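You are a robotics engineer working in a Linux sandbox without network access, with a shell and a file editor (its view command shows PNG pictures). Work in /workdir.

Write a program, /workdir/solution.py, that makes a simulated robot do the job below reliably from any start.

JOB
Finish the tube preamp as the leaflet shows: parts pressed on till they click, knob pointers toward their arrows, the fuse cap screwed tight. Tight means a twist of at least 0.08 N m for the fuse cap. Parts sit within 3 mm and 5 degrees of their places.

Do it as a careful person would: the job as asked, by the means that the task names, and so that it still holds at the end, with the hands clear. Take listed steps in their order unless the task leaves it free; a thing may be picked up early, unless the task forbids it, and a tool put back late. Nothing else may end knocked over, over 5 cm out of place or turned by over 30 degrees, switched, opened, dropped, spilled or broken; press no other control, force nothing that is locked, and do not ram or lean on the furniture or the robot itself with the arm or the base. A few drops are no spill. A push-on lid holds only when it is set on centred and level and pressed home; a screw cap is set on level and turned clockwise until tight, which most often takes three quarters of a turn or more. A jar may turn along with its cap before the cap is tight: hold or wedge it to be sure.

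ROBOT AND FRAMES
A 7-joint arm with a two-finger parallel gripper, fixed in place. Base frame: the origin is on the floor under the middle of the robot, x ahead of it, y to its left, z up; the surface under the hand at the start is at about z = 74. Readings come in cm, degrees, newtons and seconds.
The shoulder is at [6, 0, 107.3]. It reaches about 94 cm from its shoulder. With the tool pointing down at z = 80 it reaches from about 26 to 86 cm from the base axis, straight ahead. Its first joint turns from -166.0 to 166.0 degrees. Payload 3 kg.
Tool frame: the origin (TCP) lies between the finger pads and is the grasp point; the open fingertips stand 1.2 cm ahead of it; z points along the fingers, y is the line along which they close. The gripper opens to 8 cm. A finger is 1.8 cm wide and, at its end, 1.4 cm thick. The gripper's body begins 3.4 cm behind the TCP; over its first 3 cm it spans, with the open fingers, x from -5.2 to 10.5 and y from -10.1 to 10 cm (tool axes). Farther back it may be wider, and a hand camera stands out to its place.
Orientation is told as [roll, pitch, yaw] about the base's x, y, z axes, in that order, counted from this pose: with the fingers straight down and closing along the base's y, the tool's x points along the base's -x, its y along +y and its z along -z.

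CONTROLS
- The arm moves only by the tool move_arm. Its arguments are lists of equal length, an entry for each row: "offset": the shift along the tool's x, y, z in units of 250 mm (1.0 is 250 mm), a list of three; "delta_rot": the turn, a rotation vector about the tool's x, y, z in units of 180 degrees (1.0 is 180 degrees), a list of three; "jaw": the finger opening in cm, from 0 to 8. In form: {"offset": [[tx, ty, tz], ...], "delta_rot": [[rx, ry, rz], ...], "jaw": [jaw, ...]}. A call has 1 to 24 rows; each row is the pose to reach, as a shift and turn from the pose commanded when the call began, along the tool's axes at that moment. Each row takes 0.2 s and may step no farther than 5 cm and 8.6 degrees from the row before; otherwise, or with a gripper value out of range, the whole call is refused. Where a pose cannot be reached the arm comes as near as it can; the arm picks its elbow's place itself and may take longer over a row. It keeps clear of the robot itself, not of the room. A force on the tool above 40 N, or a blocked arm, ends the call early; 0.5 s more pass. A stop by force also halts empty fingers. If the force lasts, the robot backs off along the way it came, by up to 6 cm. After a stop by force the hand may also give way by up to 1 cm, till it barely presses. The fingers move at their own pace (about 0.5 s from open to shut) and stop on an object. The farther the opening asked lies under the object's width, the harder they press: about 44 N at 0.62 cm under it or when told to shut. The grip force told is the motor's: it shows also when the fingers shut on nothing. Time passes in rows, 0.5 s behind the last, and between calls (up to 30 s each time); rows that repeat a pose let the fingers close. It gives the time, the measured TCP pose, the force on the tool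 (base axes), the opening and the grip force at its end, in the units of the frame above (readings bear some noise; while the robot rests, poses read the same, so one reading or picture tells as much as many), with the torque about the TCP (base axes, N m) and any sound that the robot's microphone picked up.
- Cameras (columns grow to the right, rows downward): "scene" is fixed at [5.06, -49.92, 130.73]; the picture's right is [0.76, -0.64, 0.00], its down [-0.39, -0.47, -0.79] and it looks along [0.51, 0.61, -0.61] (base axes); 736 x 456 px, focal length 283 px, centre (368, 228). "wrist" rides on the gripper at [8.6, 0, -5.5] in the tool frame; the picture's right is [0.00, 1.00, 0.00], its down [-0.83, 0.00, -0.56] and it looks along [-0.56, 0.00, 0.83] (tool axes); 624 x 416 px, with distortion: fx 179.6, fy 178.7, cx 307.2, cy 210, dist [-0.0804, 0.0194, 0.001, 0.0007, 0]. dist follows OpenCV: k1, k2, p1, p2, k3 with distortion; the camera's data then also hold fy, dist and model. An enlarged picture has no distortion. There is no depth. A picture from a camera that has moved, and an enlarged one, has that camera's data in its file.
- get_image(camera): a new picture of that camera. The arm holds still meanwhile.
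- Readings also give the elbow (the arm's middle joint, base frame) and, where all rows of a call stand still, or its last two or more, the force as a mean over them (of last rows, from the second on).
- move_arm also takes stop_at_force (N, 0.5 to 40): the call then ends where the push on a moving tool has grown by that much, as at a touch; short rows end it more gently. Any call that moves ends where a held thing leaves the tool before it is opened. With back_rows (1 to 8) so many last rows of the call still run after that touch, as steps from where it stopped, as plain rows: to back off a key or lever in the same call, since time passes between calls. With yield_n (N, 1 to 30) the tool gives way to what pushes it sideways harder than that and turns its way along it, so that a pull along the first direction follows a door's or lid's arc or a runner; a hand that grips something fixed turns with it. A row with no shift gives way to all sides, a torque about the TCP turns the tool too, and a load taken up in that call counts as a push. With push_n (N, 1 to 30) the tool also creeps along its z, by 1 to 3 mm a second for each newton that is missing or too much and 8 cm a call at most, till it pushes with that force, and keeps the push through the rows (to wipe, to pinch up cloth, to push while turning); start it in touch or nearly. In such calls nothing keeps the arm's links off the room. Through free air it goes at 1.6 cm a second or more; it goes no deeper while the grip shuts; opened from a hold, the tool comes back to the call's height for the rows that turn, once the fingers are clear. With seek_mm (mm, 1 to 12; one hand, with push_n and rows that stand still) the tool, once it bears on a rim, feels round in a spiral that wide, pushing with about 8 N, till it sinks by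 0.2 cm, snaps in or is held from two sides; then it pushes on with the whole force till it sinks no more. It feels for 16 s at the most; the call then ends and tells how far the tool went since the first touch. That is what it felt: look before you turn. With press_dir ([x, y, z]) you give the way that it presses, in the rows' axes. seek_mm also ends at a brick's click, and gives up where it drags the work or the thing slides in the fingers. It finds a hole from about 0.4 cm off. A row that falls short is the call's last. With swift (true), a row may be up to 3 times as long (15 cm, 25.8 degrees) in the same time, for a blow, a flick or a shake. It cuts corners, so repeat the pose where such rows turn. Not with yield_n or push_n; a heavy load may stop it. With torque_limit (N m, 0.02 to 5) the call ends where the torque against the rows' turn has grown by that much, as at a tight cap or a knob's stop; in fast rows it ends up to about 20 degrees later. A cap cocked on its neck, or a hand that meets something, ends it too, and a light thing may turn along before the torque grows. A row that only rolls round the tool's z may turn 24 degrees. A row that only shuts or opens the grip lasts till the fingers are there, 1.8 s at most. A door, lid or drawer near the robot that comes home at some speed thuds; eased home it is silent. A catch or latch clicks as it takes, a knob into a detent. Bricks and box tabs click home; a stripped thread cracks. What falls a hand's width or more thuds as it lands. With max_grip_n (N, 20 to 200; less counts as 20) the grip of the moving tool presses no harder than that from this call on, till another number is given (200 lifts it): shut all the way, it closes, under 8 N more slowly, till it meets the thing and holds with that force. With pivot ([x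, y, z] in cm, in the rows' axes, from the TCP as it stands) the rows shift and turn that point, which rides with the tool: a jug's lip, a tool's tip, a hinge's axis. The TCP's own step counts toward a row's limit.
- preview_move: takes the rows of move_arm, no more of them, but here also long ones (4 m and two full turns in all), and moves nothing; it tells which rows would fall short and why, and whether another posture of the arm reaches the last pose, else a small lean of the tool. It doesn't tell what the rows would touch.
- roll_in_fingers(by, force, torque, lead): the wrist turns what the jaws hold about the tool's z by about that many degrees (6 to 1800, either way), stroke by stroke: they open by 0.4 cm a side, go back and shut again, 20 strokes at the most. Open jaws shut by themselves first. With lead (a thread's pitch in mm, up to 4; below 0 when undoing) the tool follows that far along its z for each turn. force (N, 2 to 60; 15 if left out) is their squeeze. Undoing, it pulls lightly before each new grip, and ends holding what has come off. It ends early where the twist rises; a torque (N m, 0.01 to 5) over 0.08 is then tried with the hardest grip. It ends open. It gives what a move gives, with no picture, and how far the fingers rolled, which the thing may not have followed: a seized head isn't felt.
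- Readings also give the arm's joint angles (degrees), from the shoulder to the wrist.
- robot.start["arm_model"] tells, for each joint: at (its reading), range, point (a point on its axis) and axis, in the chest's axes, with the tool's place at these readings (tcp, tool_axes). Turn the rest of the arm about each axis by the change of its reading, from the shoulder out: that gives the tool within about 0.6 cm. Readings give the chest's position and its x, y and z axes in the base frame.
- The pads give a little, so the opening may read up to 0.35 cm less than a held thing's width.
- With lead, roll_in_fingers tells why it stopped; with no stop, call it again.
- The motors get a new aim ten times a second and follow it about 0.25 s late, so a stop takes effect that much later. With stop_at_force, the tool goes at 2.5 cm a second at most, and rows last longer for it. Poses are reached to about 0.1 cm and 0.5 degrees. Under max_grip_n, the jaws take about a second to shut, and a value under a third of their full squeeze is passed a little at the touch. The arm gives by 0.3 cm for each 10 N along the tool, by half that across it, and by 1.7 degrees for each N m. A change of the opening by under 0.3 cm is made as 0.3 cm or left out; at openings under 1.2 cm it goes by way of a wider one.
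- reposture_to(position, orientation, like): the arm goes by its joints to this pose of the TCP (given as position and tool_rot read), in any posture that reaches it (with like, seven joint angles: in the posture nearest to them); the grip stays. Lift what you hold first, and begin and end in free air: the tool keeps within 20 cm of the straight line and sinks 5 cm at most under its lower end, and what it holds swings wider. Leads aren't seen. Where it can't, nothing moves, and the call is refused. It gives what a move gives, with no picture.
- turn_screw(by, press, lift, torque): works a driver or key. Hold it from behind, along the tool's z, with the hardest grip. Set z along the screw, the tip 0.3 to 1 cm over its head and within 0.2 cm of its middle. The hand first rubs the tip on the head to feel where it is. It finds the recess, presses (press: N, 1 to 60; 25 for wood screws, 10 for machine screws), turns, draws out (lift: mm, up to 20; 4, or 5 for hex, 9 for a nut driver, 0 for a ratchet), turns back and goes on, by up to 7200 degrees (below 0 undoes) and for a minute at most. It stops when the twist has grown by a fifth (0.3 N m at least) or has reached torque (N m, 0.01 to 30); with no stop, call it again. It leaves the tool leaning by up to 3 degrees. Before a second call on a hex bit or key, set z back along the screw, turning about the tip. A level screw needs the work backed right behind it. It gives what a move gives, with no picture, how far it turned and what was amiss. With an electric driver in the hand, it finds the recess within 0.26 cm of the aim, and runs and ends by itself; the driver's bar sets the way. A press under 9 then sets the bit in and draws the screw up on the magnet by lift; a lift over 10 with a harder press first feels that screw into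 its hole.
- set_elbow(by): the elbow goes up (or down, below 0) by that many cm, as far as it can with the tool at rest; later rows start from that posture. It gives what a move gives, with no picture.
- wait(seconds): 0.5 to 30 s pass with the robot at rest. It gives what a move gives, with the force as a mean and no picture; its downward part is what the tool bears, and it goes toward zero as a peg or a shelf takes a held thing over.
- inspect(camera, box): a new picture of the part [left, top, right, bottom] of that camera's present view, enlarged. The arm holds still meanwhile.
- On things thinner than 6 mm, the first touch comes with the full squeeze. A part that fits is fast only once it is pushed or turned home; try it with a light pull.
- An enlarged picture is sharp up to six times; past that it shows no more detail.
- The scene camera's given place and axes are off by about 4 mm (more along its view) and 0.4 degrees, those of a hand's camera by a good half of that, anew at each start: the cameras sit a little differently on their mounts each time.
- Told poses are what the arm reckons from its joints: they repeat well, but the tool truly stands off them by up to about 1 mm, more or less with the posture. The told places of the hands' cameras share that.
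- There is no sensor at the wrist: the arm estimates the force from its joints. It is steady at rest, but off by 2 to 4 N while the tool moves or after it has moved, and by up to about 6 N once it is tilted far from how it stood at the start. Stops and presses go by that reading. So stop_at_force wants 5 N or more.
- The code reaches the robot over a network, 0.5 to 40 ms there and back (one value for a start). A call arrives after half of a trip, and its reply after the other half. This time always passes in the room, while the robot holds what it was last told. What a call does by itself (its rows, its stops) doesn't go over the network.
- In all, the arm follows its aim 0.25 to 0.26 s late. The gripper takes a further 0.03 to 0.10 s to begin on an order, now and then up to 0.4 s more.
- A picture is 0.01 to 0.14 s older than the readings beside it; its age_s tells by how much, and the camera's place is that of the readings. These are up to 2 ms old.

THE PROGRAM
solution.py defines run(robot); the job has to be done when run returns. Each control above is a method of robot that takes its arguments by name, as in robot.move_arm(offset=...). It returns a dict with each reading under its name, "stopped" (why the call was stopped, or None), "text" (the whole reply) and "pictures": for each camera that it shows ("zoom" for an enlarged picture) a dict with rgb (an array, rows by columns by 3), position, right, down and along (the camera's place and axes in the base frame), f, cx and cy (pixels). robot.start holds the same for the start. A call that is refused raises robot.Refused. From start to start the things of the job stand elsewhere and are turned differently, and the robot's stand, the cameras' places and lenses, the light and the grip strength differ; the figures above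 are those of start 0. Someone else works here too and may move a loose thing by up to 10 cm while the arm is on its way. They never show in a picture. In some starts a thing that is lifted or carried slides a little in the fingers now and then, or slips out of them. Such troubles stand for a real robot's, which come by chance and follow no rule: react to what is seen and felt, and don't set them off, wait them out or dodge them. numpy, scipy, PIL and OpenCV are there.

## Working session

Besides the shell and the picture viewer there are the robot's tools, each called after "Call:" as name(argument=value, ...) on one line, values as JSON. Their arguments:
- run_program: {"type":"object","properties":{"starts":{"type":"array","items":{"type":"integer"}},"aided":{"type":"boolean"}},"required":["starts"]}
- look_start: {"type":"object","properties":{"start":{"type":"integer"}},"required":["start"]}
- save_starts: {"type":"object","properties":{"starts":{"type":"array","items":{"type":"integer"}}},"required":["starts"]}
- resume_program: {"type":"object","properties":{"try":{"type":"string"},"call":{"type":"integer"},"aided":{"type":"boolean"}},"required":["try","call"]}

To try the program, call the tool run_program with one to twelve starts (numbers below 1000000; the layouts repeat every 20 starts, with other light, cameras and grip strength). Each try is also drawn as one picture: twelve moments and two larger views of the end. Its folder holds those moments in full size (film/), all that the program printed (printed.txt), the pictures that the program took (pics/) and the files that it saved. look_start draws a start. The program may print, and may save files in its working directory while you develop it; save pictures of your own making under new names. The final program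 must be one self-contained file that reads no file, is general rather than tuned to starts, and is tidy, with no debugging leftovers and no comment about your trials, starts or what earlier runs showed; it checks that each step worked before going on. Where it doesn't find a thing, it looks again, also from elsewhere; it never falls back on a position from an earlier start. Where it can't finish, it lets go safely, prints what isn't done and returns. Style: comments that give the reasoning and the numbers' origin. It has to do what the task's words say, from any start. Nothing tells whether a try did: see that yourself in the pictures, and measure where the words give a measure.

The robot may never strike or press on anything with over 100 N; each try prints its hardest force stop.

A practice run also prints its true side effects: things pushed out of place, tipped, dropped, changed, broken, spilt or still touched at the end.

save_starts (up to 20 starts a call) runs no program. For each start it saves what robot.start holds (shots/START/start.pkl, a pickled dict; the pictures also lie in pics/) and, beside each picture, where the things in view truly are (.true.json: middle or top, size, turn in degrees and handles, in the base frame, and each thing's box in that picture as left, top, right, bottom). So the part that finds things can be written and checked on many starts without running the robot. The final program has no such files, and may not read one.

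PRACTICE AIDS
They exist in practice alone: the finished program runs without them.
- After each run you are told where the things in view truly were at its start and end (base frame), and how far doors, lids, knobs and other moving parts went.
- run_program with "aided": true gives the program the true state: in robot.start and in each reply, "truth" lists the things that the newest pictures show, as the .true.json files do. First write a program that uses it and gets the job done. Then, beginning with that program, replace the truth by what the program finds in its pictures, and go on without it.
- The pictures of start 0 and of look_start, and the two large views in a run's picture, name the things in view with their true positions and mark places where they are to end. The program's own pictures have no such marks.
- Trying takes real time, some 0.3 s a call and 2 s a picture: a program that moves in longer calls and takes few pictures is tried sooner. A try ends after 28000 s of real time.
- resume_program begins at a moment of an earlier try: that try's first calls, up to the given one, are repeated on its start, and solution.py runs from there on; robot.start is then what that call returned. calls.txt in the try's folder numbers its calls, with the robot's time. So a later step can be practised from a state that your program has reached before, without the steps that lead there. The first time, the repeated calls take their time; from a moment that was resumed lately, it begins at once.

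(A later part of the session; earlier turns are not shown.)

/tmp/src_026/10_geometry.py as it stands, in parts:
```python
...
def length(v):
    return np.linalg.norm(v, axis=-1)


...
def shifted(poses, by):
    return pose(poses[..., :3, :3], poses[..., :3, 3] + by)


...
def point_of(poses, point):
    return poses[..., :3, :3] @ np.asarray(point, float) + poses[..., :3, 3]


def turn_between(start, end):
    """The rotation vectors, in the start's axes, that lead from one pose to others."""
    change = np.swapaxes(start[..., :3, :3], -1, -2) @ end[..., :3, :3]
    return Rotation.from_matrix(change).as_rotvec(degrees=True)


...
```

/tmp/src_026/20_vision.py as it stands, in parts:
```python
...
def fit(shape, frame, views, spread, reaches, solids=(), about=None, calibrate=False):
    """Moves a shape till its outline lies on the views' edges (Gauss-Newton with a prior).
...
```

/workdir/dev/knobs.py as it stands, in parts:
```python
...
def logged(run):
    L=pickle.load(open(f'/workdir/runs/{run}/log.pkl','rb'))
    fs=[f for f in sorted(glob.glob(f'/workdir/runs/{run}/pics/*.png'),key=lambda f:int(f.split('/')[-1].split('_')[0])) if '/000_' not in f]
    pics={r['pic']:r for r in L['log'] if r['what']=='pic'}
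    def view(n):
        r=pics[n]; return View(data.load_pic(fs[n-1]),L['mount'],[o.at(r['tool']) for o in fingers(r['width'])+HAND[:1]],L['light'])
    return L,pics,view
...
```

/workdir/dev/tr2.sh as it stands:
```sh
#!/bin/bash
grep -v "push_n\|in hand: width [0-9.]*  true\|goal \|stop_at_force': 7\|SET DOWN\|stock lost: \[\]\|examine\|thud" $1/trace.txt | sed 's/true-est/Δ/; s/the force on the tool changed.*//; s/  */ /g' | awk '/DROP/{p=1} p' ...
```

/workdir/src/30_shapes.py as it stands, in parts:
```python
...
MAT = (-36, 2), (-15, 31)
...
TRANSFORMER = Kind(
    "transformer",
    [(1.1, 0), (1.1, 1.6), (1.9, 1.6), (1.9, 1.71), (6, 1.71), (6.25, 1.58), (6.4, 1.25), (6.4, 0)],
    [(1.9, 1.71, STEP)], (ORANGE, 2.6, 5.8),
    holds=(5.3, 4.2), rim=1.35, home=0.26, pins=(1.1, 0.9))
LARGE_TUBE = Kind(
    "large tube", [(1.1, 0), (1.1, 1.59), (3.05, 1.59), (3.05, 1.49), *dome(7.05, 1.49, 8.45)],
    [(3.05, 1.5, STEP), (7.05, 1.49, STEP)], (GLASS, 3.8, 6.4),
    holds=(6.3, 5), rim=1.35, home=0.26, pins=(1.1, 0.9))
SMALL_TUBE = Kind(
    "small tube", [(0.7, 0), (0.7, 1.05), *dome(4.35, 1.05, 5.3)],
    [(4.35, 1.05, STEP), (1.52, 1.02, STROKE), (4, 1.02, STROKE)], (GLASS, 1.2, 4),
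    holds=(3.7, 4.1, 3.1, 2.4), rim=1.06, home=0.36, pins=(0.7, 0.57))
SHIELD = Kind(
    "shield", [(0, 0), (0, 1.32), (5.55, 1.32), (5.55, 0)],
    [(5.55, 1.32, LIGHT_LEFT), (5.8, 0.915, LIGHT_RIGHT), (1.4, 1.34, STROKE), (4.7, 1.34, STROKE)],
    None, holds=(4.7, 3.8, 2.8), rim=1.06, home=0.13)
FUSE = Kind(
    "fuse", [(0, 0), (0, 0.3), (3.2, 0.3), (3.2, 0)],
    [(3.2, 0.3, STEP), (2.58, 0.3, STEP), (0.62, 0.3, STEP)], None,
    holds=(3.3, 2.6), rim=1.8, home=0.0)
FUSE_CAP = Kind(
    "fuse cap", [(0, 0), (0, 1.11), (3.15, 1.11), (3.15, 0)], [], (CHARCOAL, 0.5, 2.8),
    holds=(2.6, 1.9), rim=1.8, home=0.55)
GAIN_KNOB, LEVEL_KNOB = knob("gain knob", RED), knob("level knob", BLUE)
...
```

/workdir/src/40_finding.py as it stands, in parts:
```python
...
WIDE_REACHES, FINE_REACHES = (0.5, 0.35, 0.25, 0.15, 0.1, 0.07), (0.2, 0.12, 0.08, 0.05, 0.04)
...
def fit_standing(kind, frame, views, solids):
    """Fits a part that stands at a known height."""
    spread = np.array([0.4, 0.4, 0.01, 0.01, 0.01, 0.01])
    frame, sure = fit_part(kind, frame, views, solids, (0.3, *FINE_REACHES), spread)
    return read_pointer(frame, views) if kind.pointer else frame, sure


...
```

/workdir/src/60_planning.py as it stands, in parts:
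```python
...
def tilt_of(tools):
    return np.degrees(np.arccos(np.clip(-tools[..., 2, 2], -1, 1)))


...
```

```bash
cd /workdir; export OMP_NUM_THREADS=1; cat > dev/hands.py <<'EOF'
exec(open('/workdir/dev/knobs.py').read().split('RUNS=[')[0])
KINDS={k.name:k for k in (TRANSFORMER,LARGE_TUBE,SMALL_TUBE,SHIELD,FUSE,FUSE_CAP,GAIN_KNOB,LEVEL_KNOB)}
NAMES={'transformer': 'plug-in transformer', 'shield': 'tube shield'}
def hand_cases(pattern):
    for run in sorted(glob.glob('/workdir/runs/'+pattern)):
        run=run.split('/')[-1]
        try: L,pics,view=logged(run)
        except Exception as e: continue
        for r in L['log']:
            if r['what']!='hand': continue
            K=KINDS[r['kind']]; F=r['tool']@r['in_hand']; m=point_of(F,K.middle)
            c=[t for t in r['truth'] if t['name']==NAMES.get(K.name,K.name)]
            if not c: continue
            t=min(c,key=lambda t:length(np.array(t['centre'])-m))
            yield run,r,K,F,(np.array(t['centre'])-m),t,view
if __name__=='__main__':
    n=0
    for run,r,K,F,d,t,view in hand_cases('02[3-8]*'):
        n+=1
        if F[2,2]>.99 and (length(d)>0.35 or t['tilt']>3): print(run,r['pic'],K.name,d,t['tilt'],r['width'],'lean %.0f'%tilt_of(np.linalg.inv(r['in_hand'])))
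    print(n)
EOF
python3 dev/hands.py
```

```text
024_start23 48 small tube [ 0.22 -0.29 -0.3 ] 2 1.92 lean 66
026_start20 32 small tube [ 0.08  0.11 -0.79] 3 1.98 lean 75
026_start24 126 level knob [0.07 0.02 0.08] 4 1.98 lean 0
026_start33 57 small tube [ 0.07 -0.25 -0.02] 8 1.97 lean 66
027_start21 130 shield [-0.03  0.08 -1.39] 1 2.57 lean 0
698
```

```bash
cd /workdir; grep -H "TROUBLE\|SLID" runs/02[3-6]_*/trace.txt | cut -c1-170; cat runs/026_start24/printed.txt | head -20; ls runs/026_start24
```

```text
runs/023_start27/trace.txt:[c533 p92 t830] TROUBLE the fingers did not get hold of the level knob
runs/024_start25/trace.txt:[c641 p106 t1012] TROUBLE the level knob did not click
runs/024_start30/trace.txt:[c189 p44 t241] TROUBLE no grip can be had on the small tube
runs/024_start30/trace.txt:[c212 p47 t285] TROUBLE no grip can be had on the small tube
runs/024_start30/trace.txt:[c605 p103 t906] TROUBLE the level knob did not click
runs/024_start35/trace.txt:[c582 p99 t871] TROUBLE the gain knob did not click
runs/024_start36/trace.txt:[c558 p96 t827] TROUBLE the gain knob did not click
runs/024_start38/trace.txt:[c608 p103 t916] TROUBLE the level knob did not click
runs/026_start21/trace.txt:[c610 p109 t859] TROUBLE the fuse cap did not stay in its socket
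runs/026_start21/trace.txt:[c655 p119 t915] TROUBLE the fuse cap was not as it had been seen
runs/026_start21/trace.txt:[c665 p120 t932] TROUBLE the fingers did not get hold of the fuse cap
runs/026_start21/trace.txt:[c1123 p235 t1478] TROUBLE the fingers did not get hold of the fuse cap
runs/026_start21/trace.txt:[c1366 p293 t1779] TROUBLE the fingers did not get hold of the fuse cap
runs/026_start21/trace.txt:[c1660 p362 t2176] TROUBLE the fuse cap was not as it had been seen
runs/026_start21/trace.txt:[c1704 p372 t2237] TROUBLE the fuse cap was not as it had been seen
runs/026_start21/trace.txt:[c1715 p373 t2261] TROUBLE the fingers did not get hold of the fuse cap
runs/026_start21/trace.txt:[c1762 p382 t2335] TROUBLE the fingers did not get hold of the fuse cap
runs/026_start21/trace.txt:[c1980 p434 t2611] TROUBLE the fingers did not get hold of the fuse cap
runs/026_start21/trace.txt:[c2867 p661 t3642] TROUBLE the fuse cap was not as it had been seen
runs/026_start21/trace.txt:[c2877 p662 t3665] TROUBLE the fingers did not get hold of the fuse cap
runs/026_start21/trace.txt:[c3183 p735 t4056] TROUBLE the fuse cap was not as it had been seen
runs/026_start21/trace.txt:[c3472 p810 t4410] TROUBLE the fuse cap was not as it had been seen
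runs/026_start21/trace.txt:[c3482 p811 t4429] TROUBLE the fingers did not get hold of the fuse cap
runs/026_start24/trace.txt:[c407 p74 t534] TROUBLE the small tube slipped out of the fingers
runs/026_start24/trace.txt:[c711 p122 t1010] TROUBLE the level knob slipped out of the fingers
runs/026_start26/trace.txt:[c803 p154 t1106] TROUBLE the fuse cap did not stay in its socket
runs/026_start26/trace.txt:[c820 p158 t1128] TROUBLE the fuse cap was not as it had been seen
runs/026_start26/trace.txt:[c830 p159 t1145] TROUBLE the fingers did not get hold of the fuse cap
runs/026_start26/trace.txt:[c934 p181 t1268] TROUBLE the fingers did not get hold of the fuse cap
runs/026_start26/trace.txt:[c958 p185 t1297] TROUBLE the fingers did not get hold of the fuse cap
runs/026_start26/trace.txt:[c1022 p198 t1384] TROUBLE the fingers did not get hold of the fuse cap
runs/026_start26/trace.txt:[c1379 p286 t1814] TROUBLE the fuse cap was not as it had been seen
runs/026_start26/trace.txt:[c1379 p286 t1814] TROUBLE no grip can be had on the fuse cap
runs/026_start26/trace.txt:[c1379 p286 t1814] TROUBLE no grip can be had on the fuse cap
runs/026_start29/trace.txt:[c243 p53 t300] TROUBLE the small tube slipped out of the fingers
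runs/026_start29/trace.txt:[c512 p130 t592] TROUBLE the transformer slipped out of the fingers
runs/026_start32/trace.txt:[c845 p163 t1176] TROUBLE the fuse cap did not stay in its socket
runs/026_start32/trace.txt:[c943 p183 t1302] TROUBLE the fuse cap was not as it had been seen
runs/026_start32/trace.txt:[c954 p184 t1326] TROUBLE the fingers did not get hold of the fuse cap
runs/026_start32/trace.txt:[c1017 p196 t1414] TROUBLE the fingers did not get hold of the fuse cap
runs/026_start32/trace.txt:[c1181 p230 t1626] TROUBLE the fuse cap was not as it had been seen
runs/026_start32/trace.txt:[c1433 p290 t1946] TROUBLE the fuse cap was not as it had been seen
runs/026_start32/trace.txt:[c1616 p335 t2187] TROUBLE the fuse cap was not as it had been seen
runs/026_start32/trace.txt:[c1627 p336 t2208] TROUBLE the fingers did not get hold of the fuse cap
runs/026_start32/trace.txt:[c1919 p405 t2571] TROUBLE the fuse cap was not as it had been seen
runs/026_start32/trace.txt:[c1929 p406 t2592] TROUBLE the fingers did not get hold of the fuse cap
runs/026_start32/trace.txt:[c1986 p418 t2665] TROUBLE the fuse cap was not as it had been seen
runs/026_start32/trace.txt:[c1996 p419 t2683] TROUBLE the fingers did not get hold of the fuse cap
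runs/026_start32/trace.txt:[c2020 p423 t2714] TROUBLE the fingers did not get hold of the fuse cap
runs/026_start32/trace.txt:[c2043 p427 t2742] TROUBLE the fingers did not get hold of the fuse cap
runs/026_start32/trace.txt:[c2067 p431 t2775] TROUBLE the fingers did not get hold of the fuse cap
runs/026_start33/trace.txt:[c404 p76 t524] TROUBLE the small tube was not as it had been seen
runs/026_start34/trace.txt:[c294 p58 t381] TROUBLE the hand did not get where it was sent
runs/026_start34/trace.txt:[c296 p58 t383] TROUBLE the hand did not get where it was sent
runs/026_start34/trace.txt:[c298 p58 t384] TROUBLE the hand did not get where it was sent
runs/026_start34/trace.txt:[c300 p58 t386] TROUBLE the hand did not get where it was sent
runs/026_start34/trace.txt:[c302 p58 t388] TROUBLE the hand did not get where it was sent
runs/026_start34/trace.txt:[c304 p58 t390] TROUBLE the hand did not get where it was sent
runs/026_start34/trace.txt:[c306 p58 t391] TROUBLE the hand did not get where it was sent
runs/026_start34/trace.txt:[c308 p58 t393] TROUBLE the hand did not get where it was sent
runs/026_start34/trace.txt:[c310 p58 t395] TROUBLE the hand did not get where it was sent
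runs/026_start34/trace.txt:[c312 p58 t396] TROUBLE the hand did not get where it was sent
runs/026_start34/trace.txt:[c314 p58 t398] TROUBLE the hand did not get where it was sent
runs/026_start34/trace.txt:[c316 p58 t400] TROUBLE the hand did not get where it was sent
runs/026_start34/trace.txt:[c318 p58 t402] TROUBLE the hand did not get where it was sent
runs/026_start34/trace.txt:[c320 p58 t403] TROUBLE the hand did not get where it was sent
runs/026_start34/trace.txt:[c322 p58 t405] TROUBLE the hand did not get where it was sent
runs/026_start37/trace.txt:[c343 p65 t457] TROUBLE the hand did not get where it was sent
runs/026_start37/trace.txt:[c345 p65 t459] TROUBLE the hand did not get where it was sent
runs/026_start37/trace.txt:[c347 p65 t460] TROUBLE the hand did not get where it was sent
runs/026_start37/trace.txt:[c349 p65 t462] TROUBLE the hand did not get where it was sent
runs/026_start37/trace.txt:[c351 p65 t464] TROUBLE the hand did not get where it was sent
runs/026_start37/trace.txt:[c353 p65 t465] TROUBLE the hand did not get where it was sent
runs/026_start37/trace.txt:[c355 p65 t467] TROUBLE the hand did not get where it was sent
runs/026_start37/trace.txt:[c357 p65 t469] TROUBLE the hand did not get where it was sent
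runs/026_start37/trace.txt:[c359 p65 t470] TROUBLE the hand did not get where it was sent
runs/026_start37/trace.txt:[c361 p65 t472] TROUBLE the hand did not get where it was sent
runs/026_start37/trace.txt:[c363 p65 t474] TROUBLE the hand did not get where it was sent
runs/026_start37/trace.txt:[c365 p65 t475] TROUBLE the hand did not get where it was sent
runs/026_start37/trace.txt:[c367 p65 t477] TROUBLE the hand did not get where it was sent
runs/026_start37/trace.txt:[c369 p65 t479] TROUBLE the hand did not get where it was sent
runs/026_start37/trace.txt:[c371 p65 t480] TROUBLE the hand did not get where it was sent
Trying again: the small tube slipped out of the fingers.
Trying again: the level knob slipped out of the fingers.
The preamp is finished.
calls.txt
film
film.png
log.pkl
pics
printed.txt
solution.py
trace.txt
```

```bash
cd /workdir; for r in 028_start20 028_start29; do echo == $r; dev/tr2.sh runs/$r | grep -v "^ \. \|refit\|in hand" | uniq | cut -c1-120 | awk '/DROP/{n=0} {n++; if (n<=14 || /RESULT/) print}' ; done | head -230
```

```text
== 028_start20
 DROP fuse cap [ 38.95 -28.94 74. ]
 identify 0.72 2 [ 38.97 -27.5 75.15] Δ [0.03 0. 0.05] tilt 90/93
[c128 p32 t154] TAKE fuse cap [ 38.97 -27.5 75.19] lean 90 tilt 3 short 0.64 open 4.22 room 0.35
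 identify 0.58 2 [41.57 36.66 75.15] Δ [0.03 0.04 0.05] tilt 90/90
[c155 p35 t196] TAKE fuse cap [41.57 36.66 75.15] lean 90 tilt 1 short 0.59 open 3.85 room 0.35
 identify 0.61 2 [35.24 42.25 75.12] Δ [-0.04 0.05 0.08] tilt 90/92
[c180 p38 t228] TAKE fuse cap [35.24 42.25 75.15] lean 88 tilt 4 short 0.63 open 3.74 room 0.35
 identify 0.81 2 [ 46.9 -28.91 75.14] Δ [-0. 0.01 -0.04] tilt 90/88
[c209 p41 t275] TAKE fuse cap [ 46.9 -28.91 75.16] lean 91 tilt 3 short 0.55 open 3.86 room 0.35
RESULT fuse cap False True Δ [ 5.9 -65.98 -0.01] tilt 90/90
[c227 p42 t310] TAKE gain knob [63.98 -8.78 75.49] lean 0 tilt 0 short 0.00 open 5.30 room 0.35
 DROP gain knob [41.07 37.06 74. ]
 identify 0.00 2 
[c254 p45 t354] scan [40.98 35.89 75.8 ] 14
 identify 0.78 2 [45.02 30.36 75.14] Δ [-0.02 -0.06 0.06] tilt 101/102 yaw -60.0/-76.0
[c276 p50 t379] TAKE gain knob [45.02 30.36 75.28] lean 101 tilt 8 short 0.87 open 4.83 room 0.30
 identify 0.67 2 [35.57 47.13 75.15] Δ [ 0.03 -0.03 0.05] tilt 101/102 yaw 92.0/-178.8
[c302 p53 t418] TAKE gain knob [35.57 47.13 75.28] lean 102 tilt 0 short 0.51 open 4.43 room 0.35
 identify 0.69 2 [35.18 43.05 75.15] Δ [ 0.02 -0.05 0.05] tilt 101/102 yaw 91.0/-178.3
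[c327 p56 t450] TAKE gain knob [35.18 43.05 75.28] lean 103 tilt 2 short 0.42 open 4.80 room 0.35
 identify 0.77 2 [35.14 43.14 75.14] Δ [-0.04 -0.04 0.06] tilt 101/102 yaw 91.0/-178.3
[c353 p59 t484] TAKE gain knob [35.14 43.14 75.28] lean 102 tilt 1 short 0.53 open 4.61 room 0.35
RESULT gain knob False True Δ [ 0. -0.04 -0.11] tilt 101/104 yaw 91.0/-0.0
[c370 p60 t512] TAKE fuse [ 55.48 -15.35 76.1 ] lean 0 tilt 0 short 0.00 open 3.00 room 0.35
 DROP fuse [37.07 41.06 74. ]
 identify 0.75 2 [37.03 40.41 74.26] Δ [-0.03 -0.01 0.04] tilt 90/92
[c398 p63 t558] TAKE fuse [37.03 40.41 74.36] lean 90 tilt 1 short 1.00 open 5.01 room 0.04
[c407 p64 t575] TROUBLE the fingers did not get hold of the fuse
 identify 0.57 2 [37.05 40.39 74.35] Δ [-0.05 0.01 -0.05] tilt 90/96
[c416 p66 t581] TAKE fuse [37.05 40.39 74.47] lean 90 tilt 0 short 0.99 open 5.16 room 0.15
 identify 0.64 2 [ 46.99 -28.88 74.27] Δ [ 0.01 -0.02 0.03] tilt 90/91
[c444 p69 t626] TAKE fuse [ 46.99 -28.88 74.31] lean 92 tilt 1 short 1.00 open 2.59 room -0.03
 identify 0.63 2 [ 47.07 -28.97 74.23] Δ [-0.07 -0.03 0.07] tilt 90/91
[c469 p72 t660] TAKE fuse [ 47.07 -28.97 74.34] lean 90 tilt 1 short 1.00 open 5.15 room 0.02
[c479 p73 t679] TROUBLE the fingers did not get hold of the fuse
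RESULT fuse False True Δ [-0.07 -0.03 -0.04] tilt 90/91
[c479 p73 t679] TAKE shield [56.52 34.84 77.25] lean 0 tilt 0 short 0.00 open 5.04 room 0.35
 DROP shield [41.08 45.06 74. ]
 identify 0.50 2 [42.21 45.66 75.39] Δ [ 0.09 -0.06 -0.09] tilt 90/89
[c504 p76 t715] TAKE shield [42.21 45.66 75.39] lean 65 tilt 24 short 0.53 open 4.64 room 0.35
 identify 0.35 2 [35.06 43.21 77.55] Δ [-0.06 -0.01 1.25] tilt 4/3
 identify 0.32 3 [35.05 43.23 77.43] Δ [-0.05 -0.03 1.37] tilt 4/178
RESULT shield True False Δ [-0.12 0.09 2.03] tilt 4/0
[c537 p80 t768] TAKE large tube [ 71.54 -15.38 79.03] lean 0 tilt 0 short 0.00 open 5.58 room 0.35
 DROP large tube [ 40.98 -12.94 74. ]
 identify 0.51 2 [ 40.86 -12.88 75.52] Δ [-0.06 -0.02 0.08] tilt 91/92
[c561 p83 t806] TAKE large tube [ 40.86 -12.88 75.58] lean 64 tilt 27 short 0.44 open 4.59 room 0.35
 identify 0.51 2 [ 46.97 -28.99 78.1 ] Δ [ 0.03 -0.01 -0. ] tilt 0/1
RESULT large tube True False Δ [ 0.03 -0.01 -0.12] tilt 0/0
[c589 p86 t848] TAKE transformer [71.5 -8.79 78. ] lean 0 tilt 0 short 0.00 open 5.82 room 0.35
 DROP transformer [ 40.97 -18.94 74. ]
 identify 0.60 2 [ 39.73 -19.34 75.67] Δ [0.07 0.04 0.03] tilt 90/90
[c613 p89 t886] TAKE transformer [ 39.73 -19.34 75.71] lean 63 tilt 27 short 0.27 open 4.90 room 0.35
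 identify 0.75 2 [ 40.97 -18.96 77.14] Δ [-0.07 -0.04 -0.04] tilt 0/1
RESULT transformer True False Δ [-0.07 -0.04 -0.1 ] tilt 0/0
[c640 p92 t926] TAKE level knob [56.99 -8.78 75.49] lean 0 tilt 0 short 0.00 open 4.30 room 0.35
 DROP level knob [35.03 19.07 74. ]
 identify 0.00 2 
[c666 p95 t968] scan [35.3 18.44 75.8 ] 14
 identify 0.68 2 [36.05 11.94 75.07] Δ [ 0.05 -0.04 -0.07] tilt 180/179 yaw -118.0/-179.8
[c688 p100 t995] TAKE level knob [36.05 11.94 75.07] lean 150 tilt 29 short 0.34 open 4.68 room 0.35
[c699 p101 t1016] TROUBLE the fingers did not get hold of the level knob
 identify 0.58 2 [36.08 11.94 75.09] Δ [ 0.02 -0.04 -0.09] tilt 180/178 yaw -118.0/-179.9
[c709 p103 t1030] TAKE level knob [36.08 11.94 75.09] lean 150 tilt 29 short 0.35 open 4.89 room 0.35
[c720 p104 t1050] TROUBLE the fingers did not get hold of the level knob
 identify 0.51 2 [36.06 11.97 75.19] Δ [ 0.04 -0.07 -0.19] tilt 180/175 yaw -118.0/-179.9
[c730 p106 t1067] TAKE level knob [36.06 11.97 75.19] lean 149 tilt 26 short 0.12 open 4.72 room 0.00
[c740 p107 t1086] TROUBLE the fingers did not get hold of the level knob
 identify 0.38 2 [36.05 11.98 75.19] Δ [ 0.05 -0.08 -0.19] tilt 180/176 yaw -118.0/-179.8
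 identify 0.38 3 [36.06 11.9 75.06] Δ [ 0.04 -0. -0.06] tilt 180/177 yaw -118.0/180.0
RESULT level knob False True Δ [ 0.02 -0.02 -0.02] tilt 180/179 yaw -118.0/75.4
== 028_start29
 DROP fuse cap [40.99 37.98 74. ]
 identify 0.47 2 [39.73 37.39 75.18] Δ [0.07 0.01 0.02] tilt 90/86
 identify 0.45 3 [39.76 37.38 75.11] Δ [0.04 0.02 0.09] tilt 90/89
[c175 p41 t214] TAKE fuse cap [39.76 37.38 75.12] lean 90 tilt 2 short 0.63 open 4.09 room 0.35
 identify 0.83 2 [ 46.11 -35.01 75.14] Δ [-0.01 0.11 -0.04] tilt 89/91
[c203 p44 t254] TAKE fuse cap [ 46.11 -35.01 75.14] lean 101 tilt 10 short 0.72 open 3.90 room 0.35
 ! follow short stopped in row 14: the held thing left the tool; the commanded pose is now the measured one [-19.9 22.3 
[c214 p45 t276] TROUBLE the fuse cap slipped out of the fingers
 identify 0.00 2 
[c223 p47 t283] scan [ 45.43 -34.81 76.38] 14
 identify 0.29 2 [ 42.05 -30.44 75.3 ] Δ [ 0.25 -0.16 0.3 ] tilt 180/8
 identify 0.20 3 [ 42.14 -30.52 75.4 ] Δ [ 0.16 -0.08 0.2 ] tilt 180/8
[c250 p53 t317] scan [ 45.43 -34.81 76.38] 25
 identify 0.20 2 [ 41.62 -31.22 75.48] Δ [0.68 0.62 0.12] tilt 180/59
RESULT fuse cap False True Δ [ -0.27 -28.04 -0.18] tilt 180/107
 DROP gain knob [36.99 41.97 74. ]
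 identify 0.00 2 
[c484 p109 t631] scan [36.62 41.18 75.8 ] 14
 identify 0.61 2 [40.73 42.74 74.98] Δ [-0.03 0.06 0.02] tilt 180/178 yaw -147.0/179.9
[c506 p114 t655] TAKE gain knob [40.73 42.74 75.03] lean 149 tilt 29 short 0.26 open 4.90 room 0.35
 identify 0.73 2 [35.19 35.91 75.16] Δ [-0.09 -0.01 0.04] tilt 101/102 yaw 65.0/-179.9
[c532 p117 t695] TAKE gain knob [35.19 35.91 75.29] lean 105 tilt 3 short 0.56 open 4.55 room 0.35
 identify 0.73 2 [35.07 35.89 75.16] Δ [-0.07 0.01 0.04] tilt 101/102 yaw 68.0/178.7
[c558 p120 t726] TAKE gain knob [35.07 35.89 75.28] lean 112 tilt 10 short 0.50 open 4.73 room 0.35
 identify 0.68 2 [34.99 35.97 75.16] Δ [-0.09 0.03 0.04] tilt 101/102 yaw 68.0/178.2
[c583 p123 t760] TAKE gain knob [34.99 35.97 75.28] lean 104 tilt 2 short 0.42 open 4.80 room 0.35
RESULT gain knob False True Δ [-0.09 0.08 -0.11] tilt 101/104 yaw 68.0/-0.0
[c600 p124 t790] TAKE fuse [ 54.87 -20.09 76.1 ] lean 0 tilt 0 short 0.00 open 3.00 room 0.35
 DROP fuse [ 37.03 -34.03 74. ]
 identify 0.62 2 [ 37.29 -35.09 74.26] Δ [ 0.01 -0.01 0.04] tilt 90/91
[c625 p127 t826] TAKE fuse [ 37.29 -35.09 74.33] lean 90 tilt 0 short 1.00 open 4.62 room 0.02
 identify 0.62 2 [ 45.06 -34.07 74.29] Δ [0.04 0.07 0.01] tilt 90/90
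[c653 p130 t869] TAKE fuse [ 45.06 -34.07 74.3 ] lean 90 tilt 1 short 1.00 open 4.93 room -0.02
 identify 0.62 2 [ 51.02 -32.03 74.26] Δ [-0.02 0.03 0.04] tilt 90/90
[c679 p133 t909] TAKE fuse [ 51.02 -32.03 74.31] lean 90 tilt 1 short 1.02 open 4.85 room -0.00
 identify 0.60 2 [ 51.01 -32. 74.26] Δ [-0.01 0.1 0.04] tilt 90/94
[c704 p136 t942] TAKE fuse [ 51.01 -32. 74.41] lean 90 tilt 1 short 1.00 open 5.11 room 0.07
RESULT fuse False True Δ [-0.01 0.12 0. ] tilt 90/90
[c720 p137 t966] TAKE shield [56.53 29.75 77.26] lean 0 tilt 0 short 0.00 open 5.04 room 0.35
 DROP shield [40.99 37.98 74. ]
 identify 0.34 2 [40.93 37.87 75.24] Δ [-0.03 -0.07 0.06] tilt 90/87
 identify 0.38 3 [40.94 37.82 75.33] Δ [-0.04 -0.02 -0.03] tilt 90/90
[c749 p141 t1006] scan [40.37 36.62 77.58] 14
 identify 0.38 2 [40.93 37.82 75.35] Δ [-0.03 -0.02 -0.05] tilt 90/89
 identify 0.41 3 [40.92 37.81 75.37] Δ [-0.02 -0.01 -0.07] tilt 90/90
[c776 p147 t1041] TAKE shield [40.92 37.81 75.37] lean 65 tilt 25 short 0.59 open 4.60 room 0.35
 identify 0.70 2 [41.05 38.08 76.71] Δ [-0.05 0.02 -0.01] tilt 0/0
RESULT shield True False Δ [-0.05 0.02 -0.08] tilt 0/0
[c806 p150 t1091] TAKE large tube [ 70.84 -20.63 79.02] lean 0 tilt 0 short 0.00 open 5.58 room 0.35
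 DROP large tube [ 41.02 -28.02 74. ]
 identify 0.52 2 [ 41.65 -28.05 75.53] no truth
[c831 p153 t1130] TAKE large tube [ 41.65 -28.05 75.58] lean 80 tilt 11 short 0.37 open 4.54 room 0.35
 identify 0.59 2 [ 45.13 -33.99 75.53] no truth
[c857 p156 t1165] TAKE large tube [ 45.13 -33.99 75.58] lean 63 tilt 29 short 0.42 open 4.65 room 0.35
 identify 0.44 2 [ 45.17 -34.01 78.21] no truth
 identify 0.45 3 [ 45.15 -33.99 78.18] no truth
RESULT large tube True False no truth
[c889 p160 t1215] TAKE transformer [ 71.1 -14.03 78. ] lean 0 tilt 0 short 0.00 open 5.82 room 0.35
 DROP transformer [ 35.02 -20.03 74. ]
 identify 0.60 2 [ 35.32 -20.61 75.69] no truth
[c916 p163 t1254] TAKE transformer [ 35.32 -20.61 75.71] lean 64 tilt 26 short 0.27 open 5.31 room 0.35
[c926 p164 t1268] TROUBLE the fingers did not get hold of the transformer
 identify 0.66 2 [ 35.27 -20.59 75.7 ] no truth
[c935 p166 t1277] TAKE transformer [ 35.27 -20.59 75.72] lean 66 tilt 25 short 0.26 open 4.94 room 0.35
 identify 0.65 2 [ 39.02 -24.06 77.18] no truth
RESULT transformer True False no truth
[c961 p169 t1315] TAKE level knob [ 56.58 -13.55 75.49] lean 0 tilt 0 short 0.00 open 4.30 room 0.35
 DROP level knob [35. 21.97 74. ]
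 identify 0.75 2 [35.66 20.42 74.9 ] no truth
[c987 p172 t1356] TAKE level knob [35.66 20.39 74.98] lean 20 tilt 20 short 0.00 open 4.30 room 0.34
 identify 0.68 2 [43. 30. 74.98] no truth
RESULT level knob True False no truth
 identify 0.42 2 [42.79 -4.36 74.74] no truth
 identify 0.35 3 [41.54 -6.43 75.33] no truth
[c1025 p178 t1404] scan [42.57 -2.56 75.78] 14
 identify 0.40 2 [37.86 -4.42 75.61] no truth
 identify 0.34 3 [38.44 -3.53 74.47] no truth
 ! follow short None [ 3. -2.1 10.6 163.5 134.5 -7. 7.6] miss [0. 0. 3.5] [0. 0. 0.]
 identify 0.35 2 [32.8 -4.41 75.8 ] no truth
 ! follow short None [ 7.8 -14.8 -31.8 173.6 -74.9 4.3 -93.9] miss [-3.68 -1.7 -0.02] [ 0.26 -3.32 -26.74]
 ! follow short None [ 7.8 -14.8 -31.7 173.6 -74.8 4.3 -93.8] miss [ 0. -0.01 16.05] [ 0.03 -0.01 -0.1 ]
RESULT fuse cap gave up the hand did not get where it was sent
```

```bash
cd /workdir; grep -n -A8 "TAKE fuse \[.*lean 9" runs/028_start20/trace.txt | cut -c1-200 | head -60; sed -n 398,410p runs/028_start20/calls.txt | cut -c1-220;  grep -A6 "c916 p163" runs/028_start29/trace.txt | cut -c1-200; sed -n 920,927p runs/028_start29/calls.txt | cut -c1-220
```

```text
84:[c398 p63 t558] TAKE fuse [37.03 40.41 74.36] lean 90 tilt 1 short 1.00 open 5.01 room 0.04
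85-    refit fuse True shift [ 0.08 -0.02 -0.15] turn 1.5 true-est [-0.11  0.01  0.09] tilt 90/91
86-     . 403  {'stop_at_force': 10} [36.91, 40.47, 77.92] foot 0.00 F [-2.2, 0.9, 2.9] w 5.06 stopped in row 11: the force on the tool changed by as much as was asked; the commanded po  
87-     . 404  {'stop_at_force': 10} [36.94, 40.49, 77.91] foot 0.00 F [-0.5, 0.7, 2.1] w 5.06 stopped in row 3: the force on the tool changed by as much as was asked; the commanded pos  
88-[c407 p64 t575] TROUBLE the fingers did not get hold of the fuse
89-    identify 0.57 2 [37.05 40.39 74.35] true-est [-0.05  0.01 -0.05] tilt 90/96
90-[c416 p66 t581]   examine fuse [37.03 40.41 74.36] True true-est [-0.05  0.01 -0.17] tilt 90/96
91:[c416 p66 t581] TAKE fuse [37.05 40.39 74.47] lean 90 tilt 0 short 0.99 open 5.16 room 0.15
92-    refit fuse True shift [-0.04  0.   -0.19] turn 3.7 true-est [-0.01  0.    0.02] tilt 90/95
93-[c426 p67 t600]  SET DOWN
94-    goal lying [ 48.18 -27.93  74.3 ] room -0.04
95-     . 432  {'stop_at_force': 7} [46.94, -28.9, 75.37] foot 74.42 F [-1.5, 0.5, -0.5] w 3.07 stopped in row 5: the force on the tool changed by as much as was asked; the commanded pos  
96-    identify 0.64 2 [ 46.99 -28.88  74.27] true-est [ 0.01 -0.02  0.03] tilt 90/91
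97-[c444 p69 t626]   examine fuse [ 46.97 -28.93  74.3 ] True true-est [ 0.01 -0.02 -0.01] tilt 90/91
98:[c444 p69 t626] TAKE fuse [ 46.99 -28.88  74.31] lean 92 tilt 1 short 1.00 open 2.59 room -0.03
99-    refit fuse True shift [-0.06 -0.04  0.01] turn 0.6 true-est [ 0.07  0.02 -0.03] tilt 90/90
100-[c453 p70 t644]  SET DOWN
101-    goal lying [ 48.18 -27.93  74.3 ] room 0.02
102-     . 457  {'stop_at_force': 7} [46.36, -29.51, 75.29] foot 74.25 F [-0.5, 0.2, 0.5] w 0.48 stopped in row 9: the force on the tool changed by as much as was asked; the commanded pos  
103-    identify 0.63 2 [ 47.07 -28.97  74.23] true-est [-0.07 -0.03  0.07] tilt 90/91
104-[c469 p72 t660]   examine fuse [ 47.   -28.99  74.3 ] True true-est [-0.07 -0.03 -0.04] tilt 90/91
105:[c469 p72 t660] TAKE fuse [ 47.07 -28.97  74.34] lean 90 tilt 1 short 1.00 open 5.15 room 0.02
106-    refit fuse True shift [-0.01  0.02 -0.08] turn 0.8 true-est [-0.06 -0.05  0.04] tilt 90/91
107-[c479 p73 t679] TROUBLE the fingers did not get hold of the fuse
108-RESULT fuse False True true-est [-0.07 -0.03 -0.04] tilt 90/91
109-[c479 p73 t679] TAKE shield [56.52 34.84 77.25] lean 0 tilt 0 short 0.00 open 5.04 room 0.35
110-    refit shield True shift [-0.01 -0.01  0.  ] turn 0.0 true-est [-0.01 -0.03 -0.05] tilt 0/0
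111-   DROP shield [41.08 45.06 74.  ]
112-    identify 0.50 2 [42.21 45.66 75.39] true-est [ 0.09 -0.06 -0.09] tilt 90/89
113-[c504 p76 t715]   examine shield [39.72 44.53 77.58] True true-est [ 0.09 -0.06 -0.09] tilt 90/89
398 558.4 s inspect
399 565.4 s move_arm
400 566.1 s move_arm
401 566.9 s move_arm
402 566.9 s inspect
403 569.7 s move_arm
404 570.9 s move_arm
405 572.0 s move_arm
406 573.6 s move_arm
407 574.9 s move_arm
408 575.7 s move_arm
409 576.9 s move_arm
410 577.6 s move_arm
[c916 p163 t1254]   examine transformer [ 34.27 -18.49  78.  ] True no truth
[c916 p163 t1254] TAKE transformer [ 35.32 -20.61  75.71] lean 64 tilt 26 short 0.27 open 5.31 room 0.35
    refit transformer True shift [-0.03 -0.03 -0.01] turn 1.3 no truth
     . 922  {'stop_at_force': 10} [35.84, -21.74, 76.74] foot 0.00 F [3.3, 1.9, 2.2] w 5.25 stopped in row 3: the force on the tool changed by as much as was asked; the commanded pos  
     . 923  {'stop_at_force': 10} [35.79, -21.72, 76.63] foot 0.00 F [2.9, 1.6, -0.2] w 5.25 stopped in row 2: the force on the tool changed by as much as was asked; the commanded pos  
[c926 p164 t1268] TROUBLE the fingers did not get hold of the transformer
    identify 0.66 2 [ 35.27 -20.59  75.7 ] no truth
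[c935 p166 t1277]   examine transformer [ 35.32 -20.61  75.71] True no truth
920 1258.8 s inspect
921 1261.8 s move_arm
922 1263.0 s move_arm
923 1264.2 s move_arm
924 1265.3 s move_arm
925 1267.0 s move_arm
926 1268.3 s move_arm
927 1270.0 s move_arm
```

```bash
cd /workdir; export OMP_NUM_THREADS=1; cat > dev/test_slide.py <<'EOF'
exec(open('/workdir/dev/hands.py').read().split("if __name__")[0])
import multiprocessing as mp
def job(pattern):
    out=[]; last=None
    for run,r,K,F,d,t,view in hand_cases(pattern):
        if F[2,2]<.99 or F[2,3]<80 or tilt_of(np.linalg.inv(r['in_hand']))>35: continue
        T=r['tool']
        if length(T[:2,3]-last if last is not None else 9*X)<.5: continue
        last=T[:2,3]
        v=view(r['pic']); res=[]
        for up in np.arange(-2,2.1,.5):
            S,s=fit(K,shifted(F,up*Z),[v],(0.3,0.05,0.3,0.3,5,0.3),(0.3,*FINE_REACHES),about=T)
            res.append((s,*(S-F)[:3,3],length(turn_between(F,S))))
        out.append((run,r['pic'],K.name,d,np.array(res)))
    return out
if __name__=='__main__':
    cv2.setNumThreads(1)
    with mp.Pool(2) as pl: R=sum(pl.map(job,[f.split('/')[-1] for f in sorted(glob.glob('/workdir/runs/02[4-7]*'))]),[])
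    pickle.dump(R,open('/tmp/slide.pkl','wb'))
    for k in KINDS:
        Q=[r for r in R if r[2]==k and length(r[3])<.35]
        A=np.array([r[4] for r in Q]); print(k,len(Q))
        print('  share mean',A[:,:,0].mean(0),'\n  max',A[:,:,0].max(0),'min at 0',A[:,4,0].min(),'\n  dz mean',A[:,:,3].mean(0))
        far=np.abs(A[:,:,3])>.35
        print('  worst ratio wrong/true',np.sort(((A[:,:,0]*far).max(1)/A[:,4,0]))[-4:])
    for r in R:
        if length(r[3])>.35: print(r)
EOF
time python3 dev/test_slide.py
```

```text
transformer 21
  share mean [0.33 0.33 0.53 0.55 0.75 0.57 0.46 0.42 0.33] 
  max [0.41 0.47 0.61 0.78 0.8  0.72 0.51 0.46 0.37] min at 0 0.6086429631114477 
  dz mean [-1.97 -1.45 -0.72 -0.32 -0.01  0.27  0.83  1.07  1.56]
  worst ratio wrong/true [0.74 0.76 0.77 0.77]
large tube 21
  share mean [0.36 0.34 0.39 0.55 0.66 0.47 0.42 0.39 0.37] 
  max [0.44 0.41 0.46 0.62 0.76 0.57 0.48 0.49 0.46] min at 0 0.5709764472768479 
  dz mean [-1.94 -1.43 -1.06 -0.36 -0.07  0.3   0.97  1.64  1.93]
  worst ratio wrong/true [0.87 0.88 0.92 0.92]
small tube 56
  share mean [0.27 0.27 0.34 0.4  0.57 0.42 0.35 0.26 0.23] 
  max [0.42 0.42 0.47 0.5  0.66 0.59 0.44 0.37 0.33] min at 0 0.47709474245767325 
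  dz mean [-2.   -1.44 -0.87 -0.34  0.07  0.38  0.94  1.44  1.98]
  worst ratio wrong/true [0.83 0.86 0.86 0.98]
shield 53
  share mean [0.31 0.36 0.37 0.55 0.74 0.37 0.4  0.45 0.44] 
  max [0.41 0.46 0.45 0.8  0.82 0.74 0.55 0.59 0.55] min at 0 0.6288598028825758 
  dz mean [-1.89 -1.46 -1.03 -0.14  0.02  0.41  0.99  1.41  1.75]
  worst ratio wrong/true [0.73 0.75 0.78 0.78]
fuse 18
  share mean [0.37 0.32 0.49 0.54 0.77 0.5  0.46 0.34 0.38] 
  max [0.43 0.42 0.59 0.69 0.87 0.59 0.61 0.6  0.52] min at 0 0.6728767566364178 
  dz mean [-1.93 -1.5  -1.06 -0.37 -0.15  0.47  1.    1.44  1.97]
  worst ratio wrong/true [0.78 0.79 0.83 0.89]
fuse cap 0Traceback (most recent call last):
  File "/workdir/dev/test_slide.py", line 23, in <module>
    print('  share mean',A[:,:,0].mean(0),'\n  max',A[:,:,0].max(0),'min at 0',A[:,4,0].min(),'\n  dz mean',A[:,:,3].mean(0))
                         ~^^^^^^^
IndexError: too many indices for array: array is 1-dimensional, but 3 were indexed

real	0m10.826s
user	0m19.888s
sys	0m0.257s
```

```bash
cd /workdir; export OMP_NUM_THREADS=1; sed -i 's/if length(T\[:2,3\]-last if last is not None else 9\*X)<.5: continue/if last is not None and last[1] is K and length(T[:2,3]-last[0])<.5: continue/; s/last=T\[:2,3\]/last=T[:2,3],K/; s/np.arange(-2,2.1,.5)/np.arange(-2,2.1,.25)/; s/A\[:,4,0\]/A[:,8,0]/g' dev/test_slide.py; python3 dev/test_slide.py | grep -v "max \[" | cut -c1-200
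```

```text
transformer 21
  share mean [0.33 0.32 0.33 0.49 0.53 0.53 0.55 0.74 0.75 0.73 0.57 0.48 0.46 0.44 0.42 0.35 0.33] 
  dz mean [-1.97 -1.81 -1.45 -0.84 -0.72 -0.64 -0.32 -0.01 -0.01  0.01  0.27  0.54  0.83  0.96  1.07  1.28  1.56]
  worst ratio wrong/true [0.75 0.76 0.77 0.77]
large tube 21
  share mean [0.36 0.36 0.34 0.35 0.39 0.47 0.55 0.6  0.66 0.58 0.47 0.41 0.42 0.38 0.39 0.39 0.37] 
  dz mean [-1.94 -1.73 -1.43 -1.14 -1.06 -0.55 -0.36 -0.06 -0.07  0.06  0.3   0.72  0.97  1.21  1.64  1.74  1.93]
  worst ratio wrong/true [0.87 0.88 0.92 0.92]
small tube 56
  share mean [0.27 0.27 0.27 0.31 0.34 0.35 0.4  0.47 0.57 0.56 0.42 0.35 0.35 0.31 0.26 0.25 0.23] 
  dz mean [-2.   -1.8  -1.44 -1.09 -0.87 -0.68 -0.34 -0.1   0.07  0.1   0.38  0.76  0.94  1.18  1.44  1.72  1.98]
  worst ratio wrong/true [0.83 0.86 0.86 0.98]
shield 53
  share mean [0.31 0.34 0.36 0.37 0.37 0.36 0.55 0.73 0.74 0.72 0.37 0.38 0.4  0.42 0.45 0.44 0.44] 
  dz mean [-1.89 -1.63 -1.46 -1.28 -1.03 -0.95 -0.14  0.01  0.02  0.03  0.41  0.76  0.99  1.21  1.41  1.63  1.75]
  worst ratio wrong/true [0.73 0.78 0.78 0.79]
fuse 18
  share mean [0.37 0.33 0.32 0.42 0.49 0.48 0.54 0.67 0.77 0.62 0.5  0.5  0.46 0.34 0.34 0.37 0.38] 
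  dz mean [-1.93 -1.78 -1.5  -1.28 -1.06 -0.64 -0.37 -0.17 -0.15  0.18  0.47  0.76  1.    1.22  1.44  1.79  1.97]
  worst ratio wrong/true [0.79 0.82 0.83 0.96]
fuse cap 17
  share mean [0.29 0.31 0.34 0.34 0.36 0.47 0.72 0.76 0.75 0.72 0.56 0.44 0.39 0.37 0.36 0.36 0.32] 
  dz mean [-1.7  -1.49 -1.27 -1.15 -0.91 -0.43 -0.03  0.03  0.04  0.13  0.43  0.68  0.96  1.22  1.4   1.57  1.81]
  worst ratio wrong/true [0.8  0.83 0.86 0.86]
gain knob 15
  share mean [0.21 0.24 0.26 0.23 0.25 0.34 0.6  0.75 0.77 0.65 0.44 0.35 0.29 0.26 0.24 0.21 0.19] 
  dz mean [-1.78 -1.48 -1.33 -1.18 -0.86 -0.62 -0.13 -0.08 -0.07  0.03  0.42  0.71  0.95  1.12  1.43  1.77  2.05]
  worst ratio wrong/true [0.6  0.61 0.63 0.69]
level knob 13
  share mean [0.19 0.25 0.25 0.21 0.25 0.37 0.51 0.71 0.71 0.61 0.42 0.36 0.31 0.28 0.26 0.23 0.19] 
  dz mean [-1.85 -1.43 -1.31 -1.18 -0.93 -0.64 -0.29 -0.08 -0.06  0.14  0.54  0.78  0.95  1.17  1.41  1.76  2.01]
  worst ratio wrong/true [0.73 0.74 0.79 0.8 ]
('027_start21', 130, 'shield', array([-0.03,  0.08, -1.39]), array([[ 0.58,  0.04,  0.06, -1.52,  1.04],
       [ 0.65,  0.08,  0.07, -1.39,  0.1 ],
       [ 0.65,  0.08,  0.07, -1.37,  0.12],
       [ 0.65,  0.09,  0.08, -1.37,  0.14],
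       [ 0.3 , -0.08,  0.03, -0.92,  5.51],
       [ 0.27, -0.2 , -0.03, -0.97,  0.77],
       [ 0.34, -0.11,  0.02, -0.38,  1.78],
       [ 0.33, -0.03,  0.04, -0.4 ,  3.28],
       [ 0.36,  0.05,  0.07, -0.27,  3.68],
       [ 0.32,  0.21,  0.13,  0.21,  4.62],
       [ 0.29,  0.38,  0.16,  0.46,  4.9 ],
       [ 0.22,  0.15,  0.09,  0.64,  0.62],
       [ 0.24,  0.24,  0.12,  0.8 ,  6.12],
       [ 0.33, -0.56, -0.14,  1.37,  5.65],
       [ 0.38, -0.3 , -0.04,  1.61,  4.14],
       [ 0.51,  0.  ,  0.06,  1.67,  3.48],
       [ 0.5 ,  0.02,  0.07,  1.72,  2.99]]))
```

```bash
cd /workdir; export OMP_NUM_THREADS=1; cat > dev/test_wood.py <<'EOF'
exec(open('/workdir/dev/hands.py').read().split("if __name__")[0])
for run in sorted(glob.glob('/workdir/runs/02[678]*')):
    run=run.split('/')[-1]
    L,pics,view=logged(run); B=np.linalg.inv(L['fixtures']['bench'])
    for n,r in pics.items():
        for name,F,lost,socket,held in r['parts']:
            K=KINDS[name]
            if not lost and not held and F[2,2]>.99 and F[2,3]<74.2 and length(point_of(F,K.middle)-r['point'])<.01 and length(r['tool'][:2,3]-F[:2,3])<1:
                b=point_of(B,F[:3,3]); on=MAT[0][0]<b[0]<MAT[0][1] and MAT[1][0]<b[1]<MAT[1][1]
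                S,s=fit_standing(K,F,[view(n)],[])
                print(run,n,name,'mat' if on else 'WOOD','%.2f'%s,(S-F)[:2,3])
EOF
python3 dev/test_wood.py | awk '{k=$3" "$4" "$5; if ($0~/WOOD/) print; else {n++; s=s" "$(NF>=8?6:5)}} END{print n, s}' | cut -c1-400; cat dev/test_plan.py
```

```text
 
exec(open('/workdir/dev/lib.py').read())
import multiprocessing as mp
GT=pickle.load(open('/workdir/dev/gt2.pkl','rb'))
class R: pass
def setup(s):
    S=survey2(s,('none',)); w=S['world']; r=R(); r.start=data.start(s%20); arm=Arm(r)
    w.fixtures[BENCH]=w.fixtures[TUBE_TRAY]@pose(place=(0,-25,0)); w.parts+=[Part(SMALL_TUBE,at_rest(SMALL_TUBE,F,w.solids())) for F in GT[s]]
    T=w.fixtures[FITTINGS_TRAY]
    for K,at in ((TRANSFORMER,(7.5,3.2,.8)),(LARGE_TUBE,(7.5,-3.4,.8)),(GAIN_KNOB,(0,3.2,.5)),(LEVEL_KNOB,(-7,3.2,.5)),(FUSE_CAP,(-1,-3.4,.5)),(FUSE,(-8.5,-3.4,.5))):
        w.parts.append(Part(K,T@pose(spin(Z,-90),at)))
    return w,Planner(arm,w)
SOCK={TRANSFORMER:[INPUT],LARGE_TUBE:[V4],SMALL_TUBE:[V1,V2,V3],SHIELD:[V1,V2,V3],FUSE:[HOLDER],FUSE_CAP:[HOLDER],GAIN_KNOB:[GAIN],LEVEL_KNOB:[LEVEL]}
def desc(m):
    g=m.grip; what='seat' if m.socket else 'stand' if m.goal[2,2]>.99 else 'lay'
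    return '%s%s%s%s'%('' if m.part.kind is SMALL_TUBE else m.part.kind.name[:2]+':',what,'E' if g.width>4 else '%.0f'%g.lean if g.lean<45 else '','(%.2f/%.2f)'%(g.room,m.room) if min(g.room,m.room)<.05 else '') if not(what=='seat' and g.lean<1 and min(g.room,m.room)>.05) else '.'
def apply(w,m):
    m.part.frame=m.goal if m.socket else at_rest(m.part.kind,m.goal,w.solids(m.part)); m.part.socket=m.socket
def job(s):
    w,P=setup(s); out=[]; t=time.time()
    for n in range(16):
        L=[p for p in w.loose(SMALL_TUBE) if not p.upright]
        if not L: break
        L.sort(key=lambda p:-clearance(w.solids(p)[1:],p.middle[None,None]+Z,9)[0])
        for p in L:
            m=P.next_move(p,None)
            if m: break
        if m is None: out.append('STUCK'); break
        out.append(desc(m)); apply(w,m)
    for K,socks in SOCK.items():
        for so in socks:
            for n in range(4):
                L=w.loose(K); m=P.next_move(L[0],so)
                if m is None: out.append('STUCK '+K.name); L[0].socket=so; break
                out.append(desc(m)); apply(w,m)
                if m.socket: break
    return s,out,time.time()-t
if __name__=='__main__':
  cv2.setNumThreads(1)
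  with mp.Pool(2) as pl:
    for s,o,t in pl.imap(job,[int(a) for a in sys.argv[1:]] or list(RUNS2)): print(s,'%.0fs'%t,' '.join(o),flush=True)Traceback (most recent call last):
  File "/workdir/dev/test_wood.py", line 8, in <module>
    if not lost and not held and F[2,2]>.99 and F[2,3]<74.2 and length(point_of(F,K.middle)-r['point'])<.01 and length(r['tool'][:2,3]-F[:2,3])<1:
                                                                                            ~^^^^^^^^^
KeyError: 'point'
```

```bash
cd /workdir; export OMP_NUM_THREADS=1; sed -i "s/length(point_of(F,K.middle)-r\['point'\])<.01 and //; s/<1:/<.3 and r['tool'][2,3]>F[2,3]+7 and r['tool'][2,2]<-.98:/" dev/test_wood.py; python3 dev/test_wood.py > /tmp/w.txt; grep WOOD /tmp/w.txt; grep " mat " /tmp/w.txt | sed 's/.* mat //' | cut -d' ' -f1 | sort | tr '\n' ' '
```

```text
027_start21 69 small tube WOOD 0.33 [ 0.08 -0.01]
027_start21 72 small tube WOOD 0.32 [0.45 0.09]
027_start21 78 small tube WOOD 0.30 [0.12 0.02]
027_start21 197 fuse cap WOOD 0.57 [0.08 0.03]
027_start26 55 small tube WOOD 0.40 [-0.02  0.02]
027_start26 58 small tube WOOD 0.29 [ 0.01 -0.07]
027_start26 108 small tube WOOD 0.31 [0.01 0.02]
027_start26 111 small tube WOOD 0.32 [0.01 0.  ]
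027_start34 54 large tube WOOD 0.41 [-0.13 -0.04]
027_start34 57 small tube WOOD 0.51 [ 0.05 -0.  ]
027_start34 60 small tube WOOD 0.51 [0.02 0.01]
027_start34 63 small tube WOOD 0.42 [-0.09 -0.07]
027_start34 66 small tube WOOD 0.43 [-0.05 -0.07]
027_start37 54 small tube WOOD 0.37 [ 0.06 -0.05]
0.05 0.10 0.15 0.33 0.36 0.37 0.37 0.38 0.40 0.43 0.43 0.44 0.44 0.45 0.45 0.46 0.47 0.49 0.50 0.51 0.51 0.51 0.52 0.52 0.52 0.53 0.55 0.56 0.56 0.57 0.57 0.57 0.61 0.63 0.63 0.68 0.74 0.74 0.74 0.75 0.75 0.75 0.76 0.77 0.78 0.79 0.81 
```

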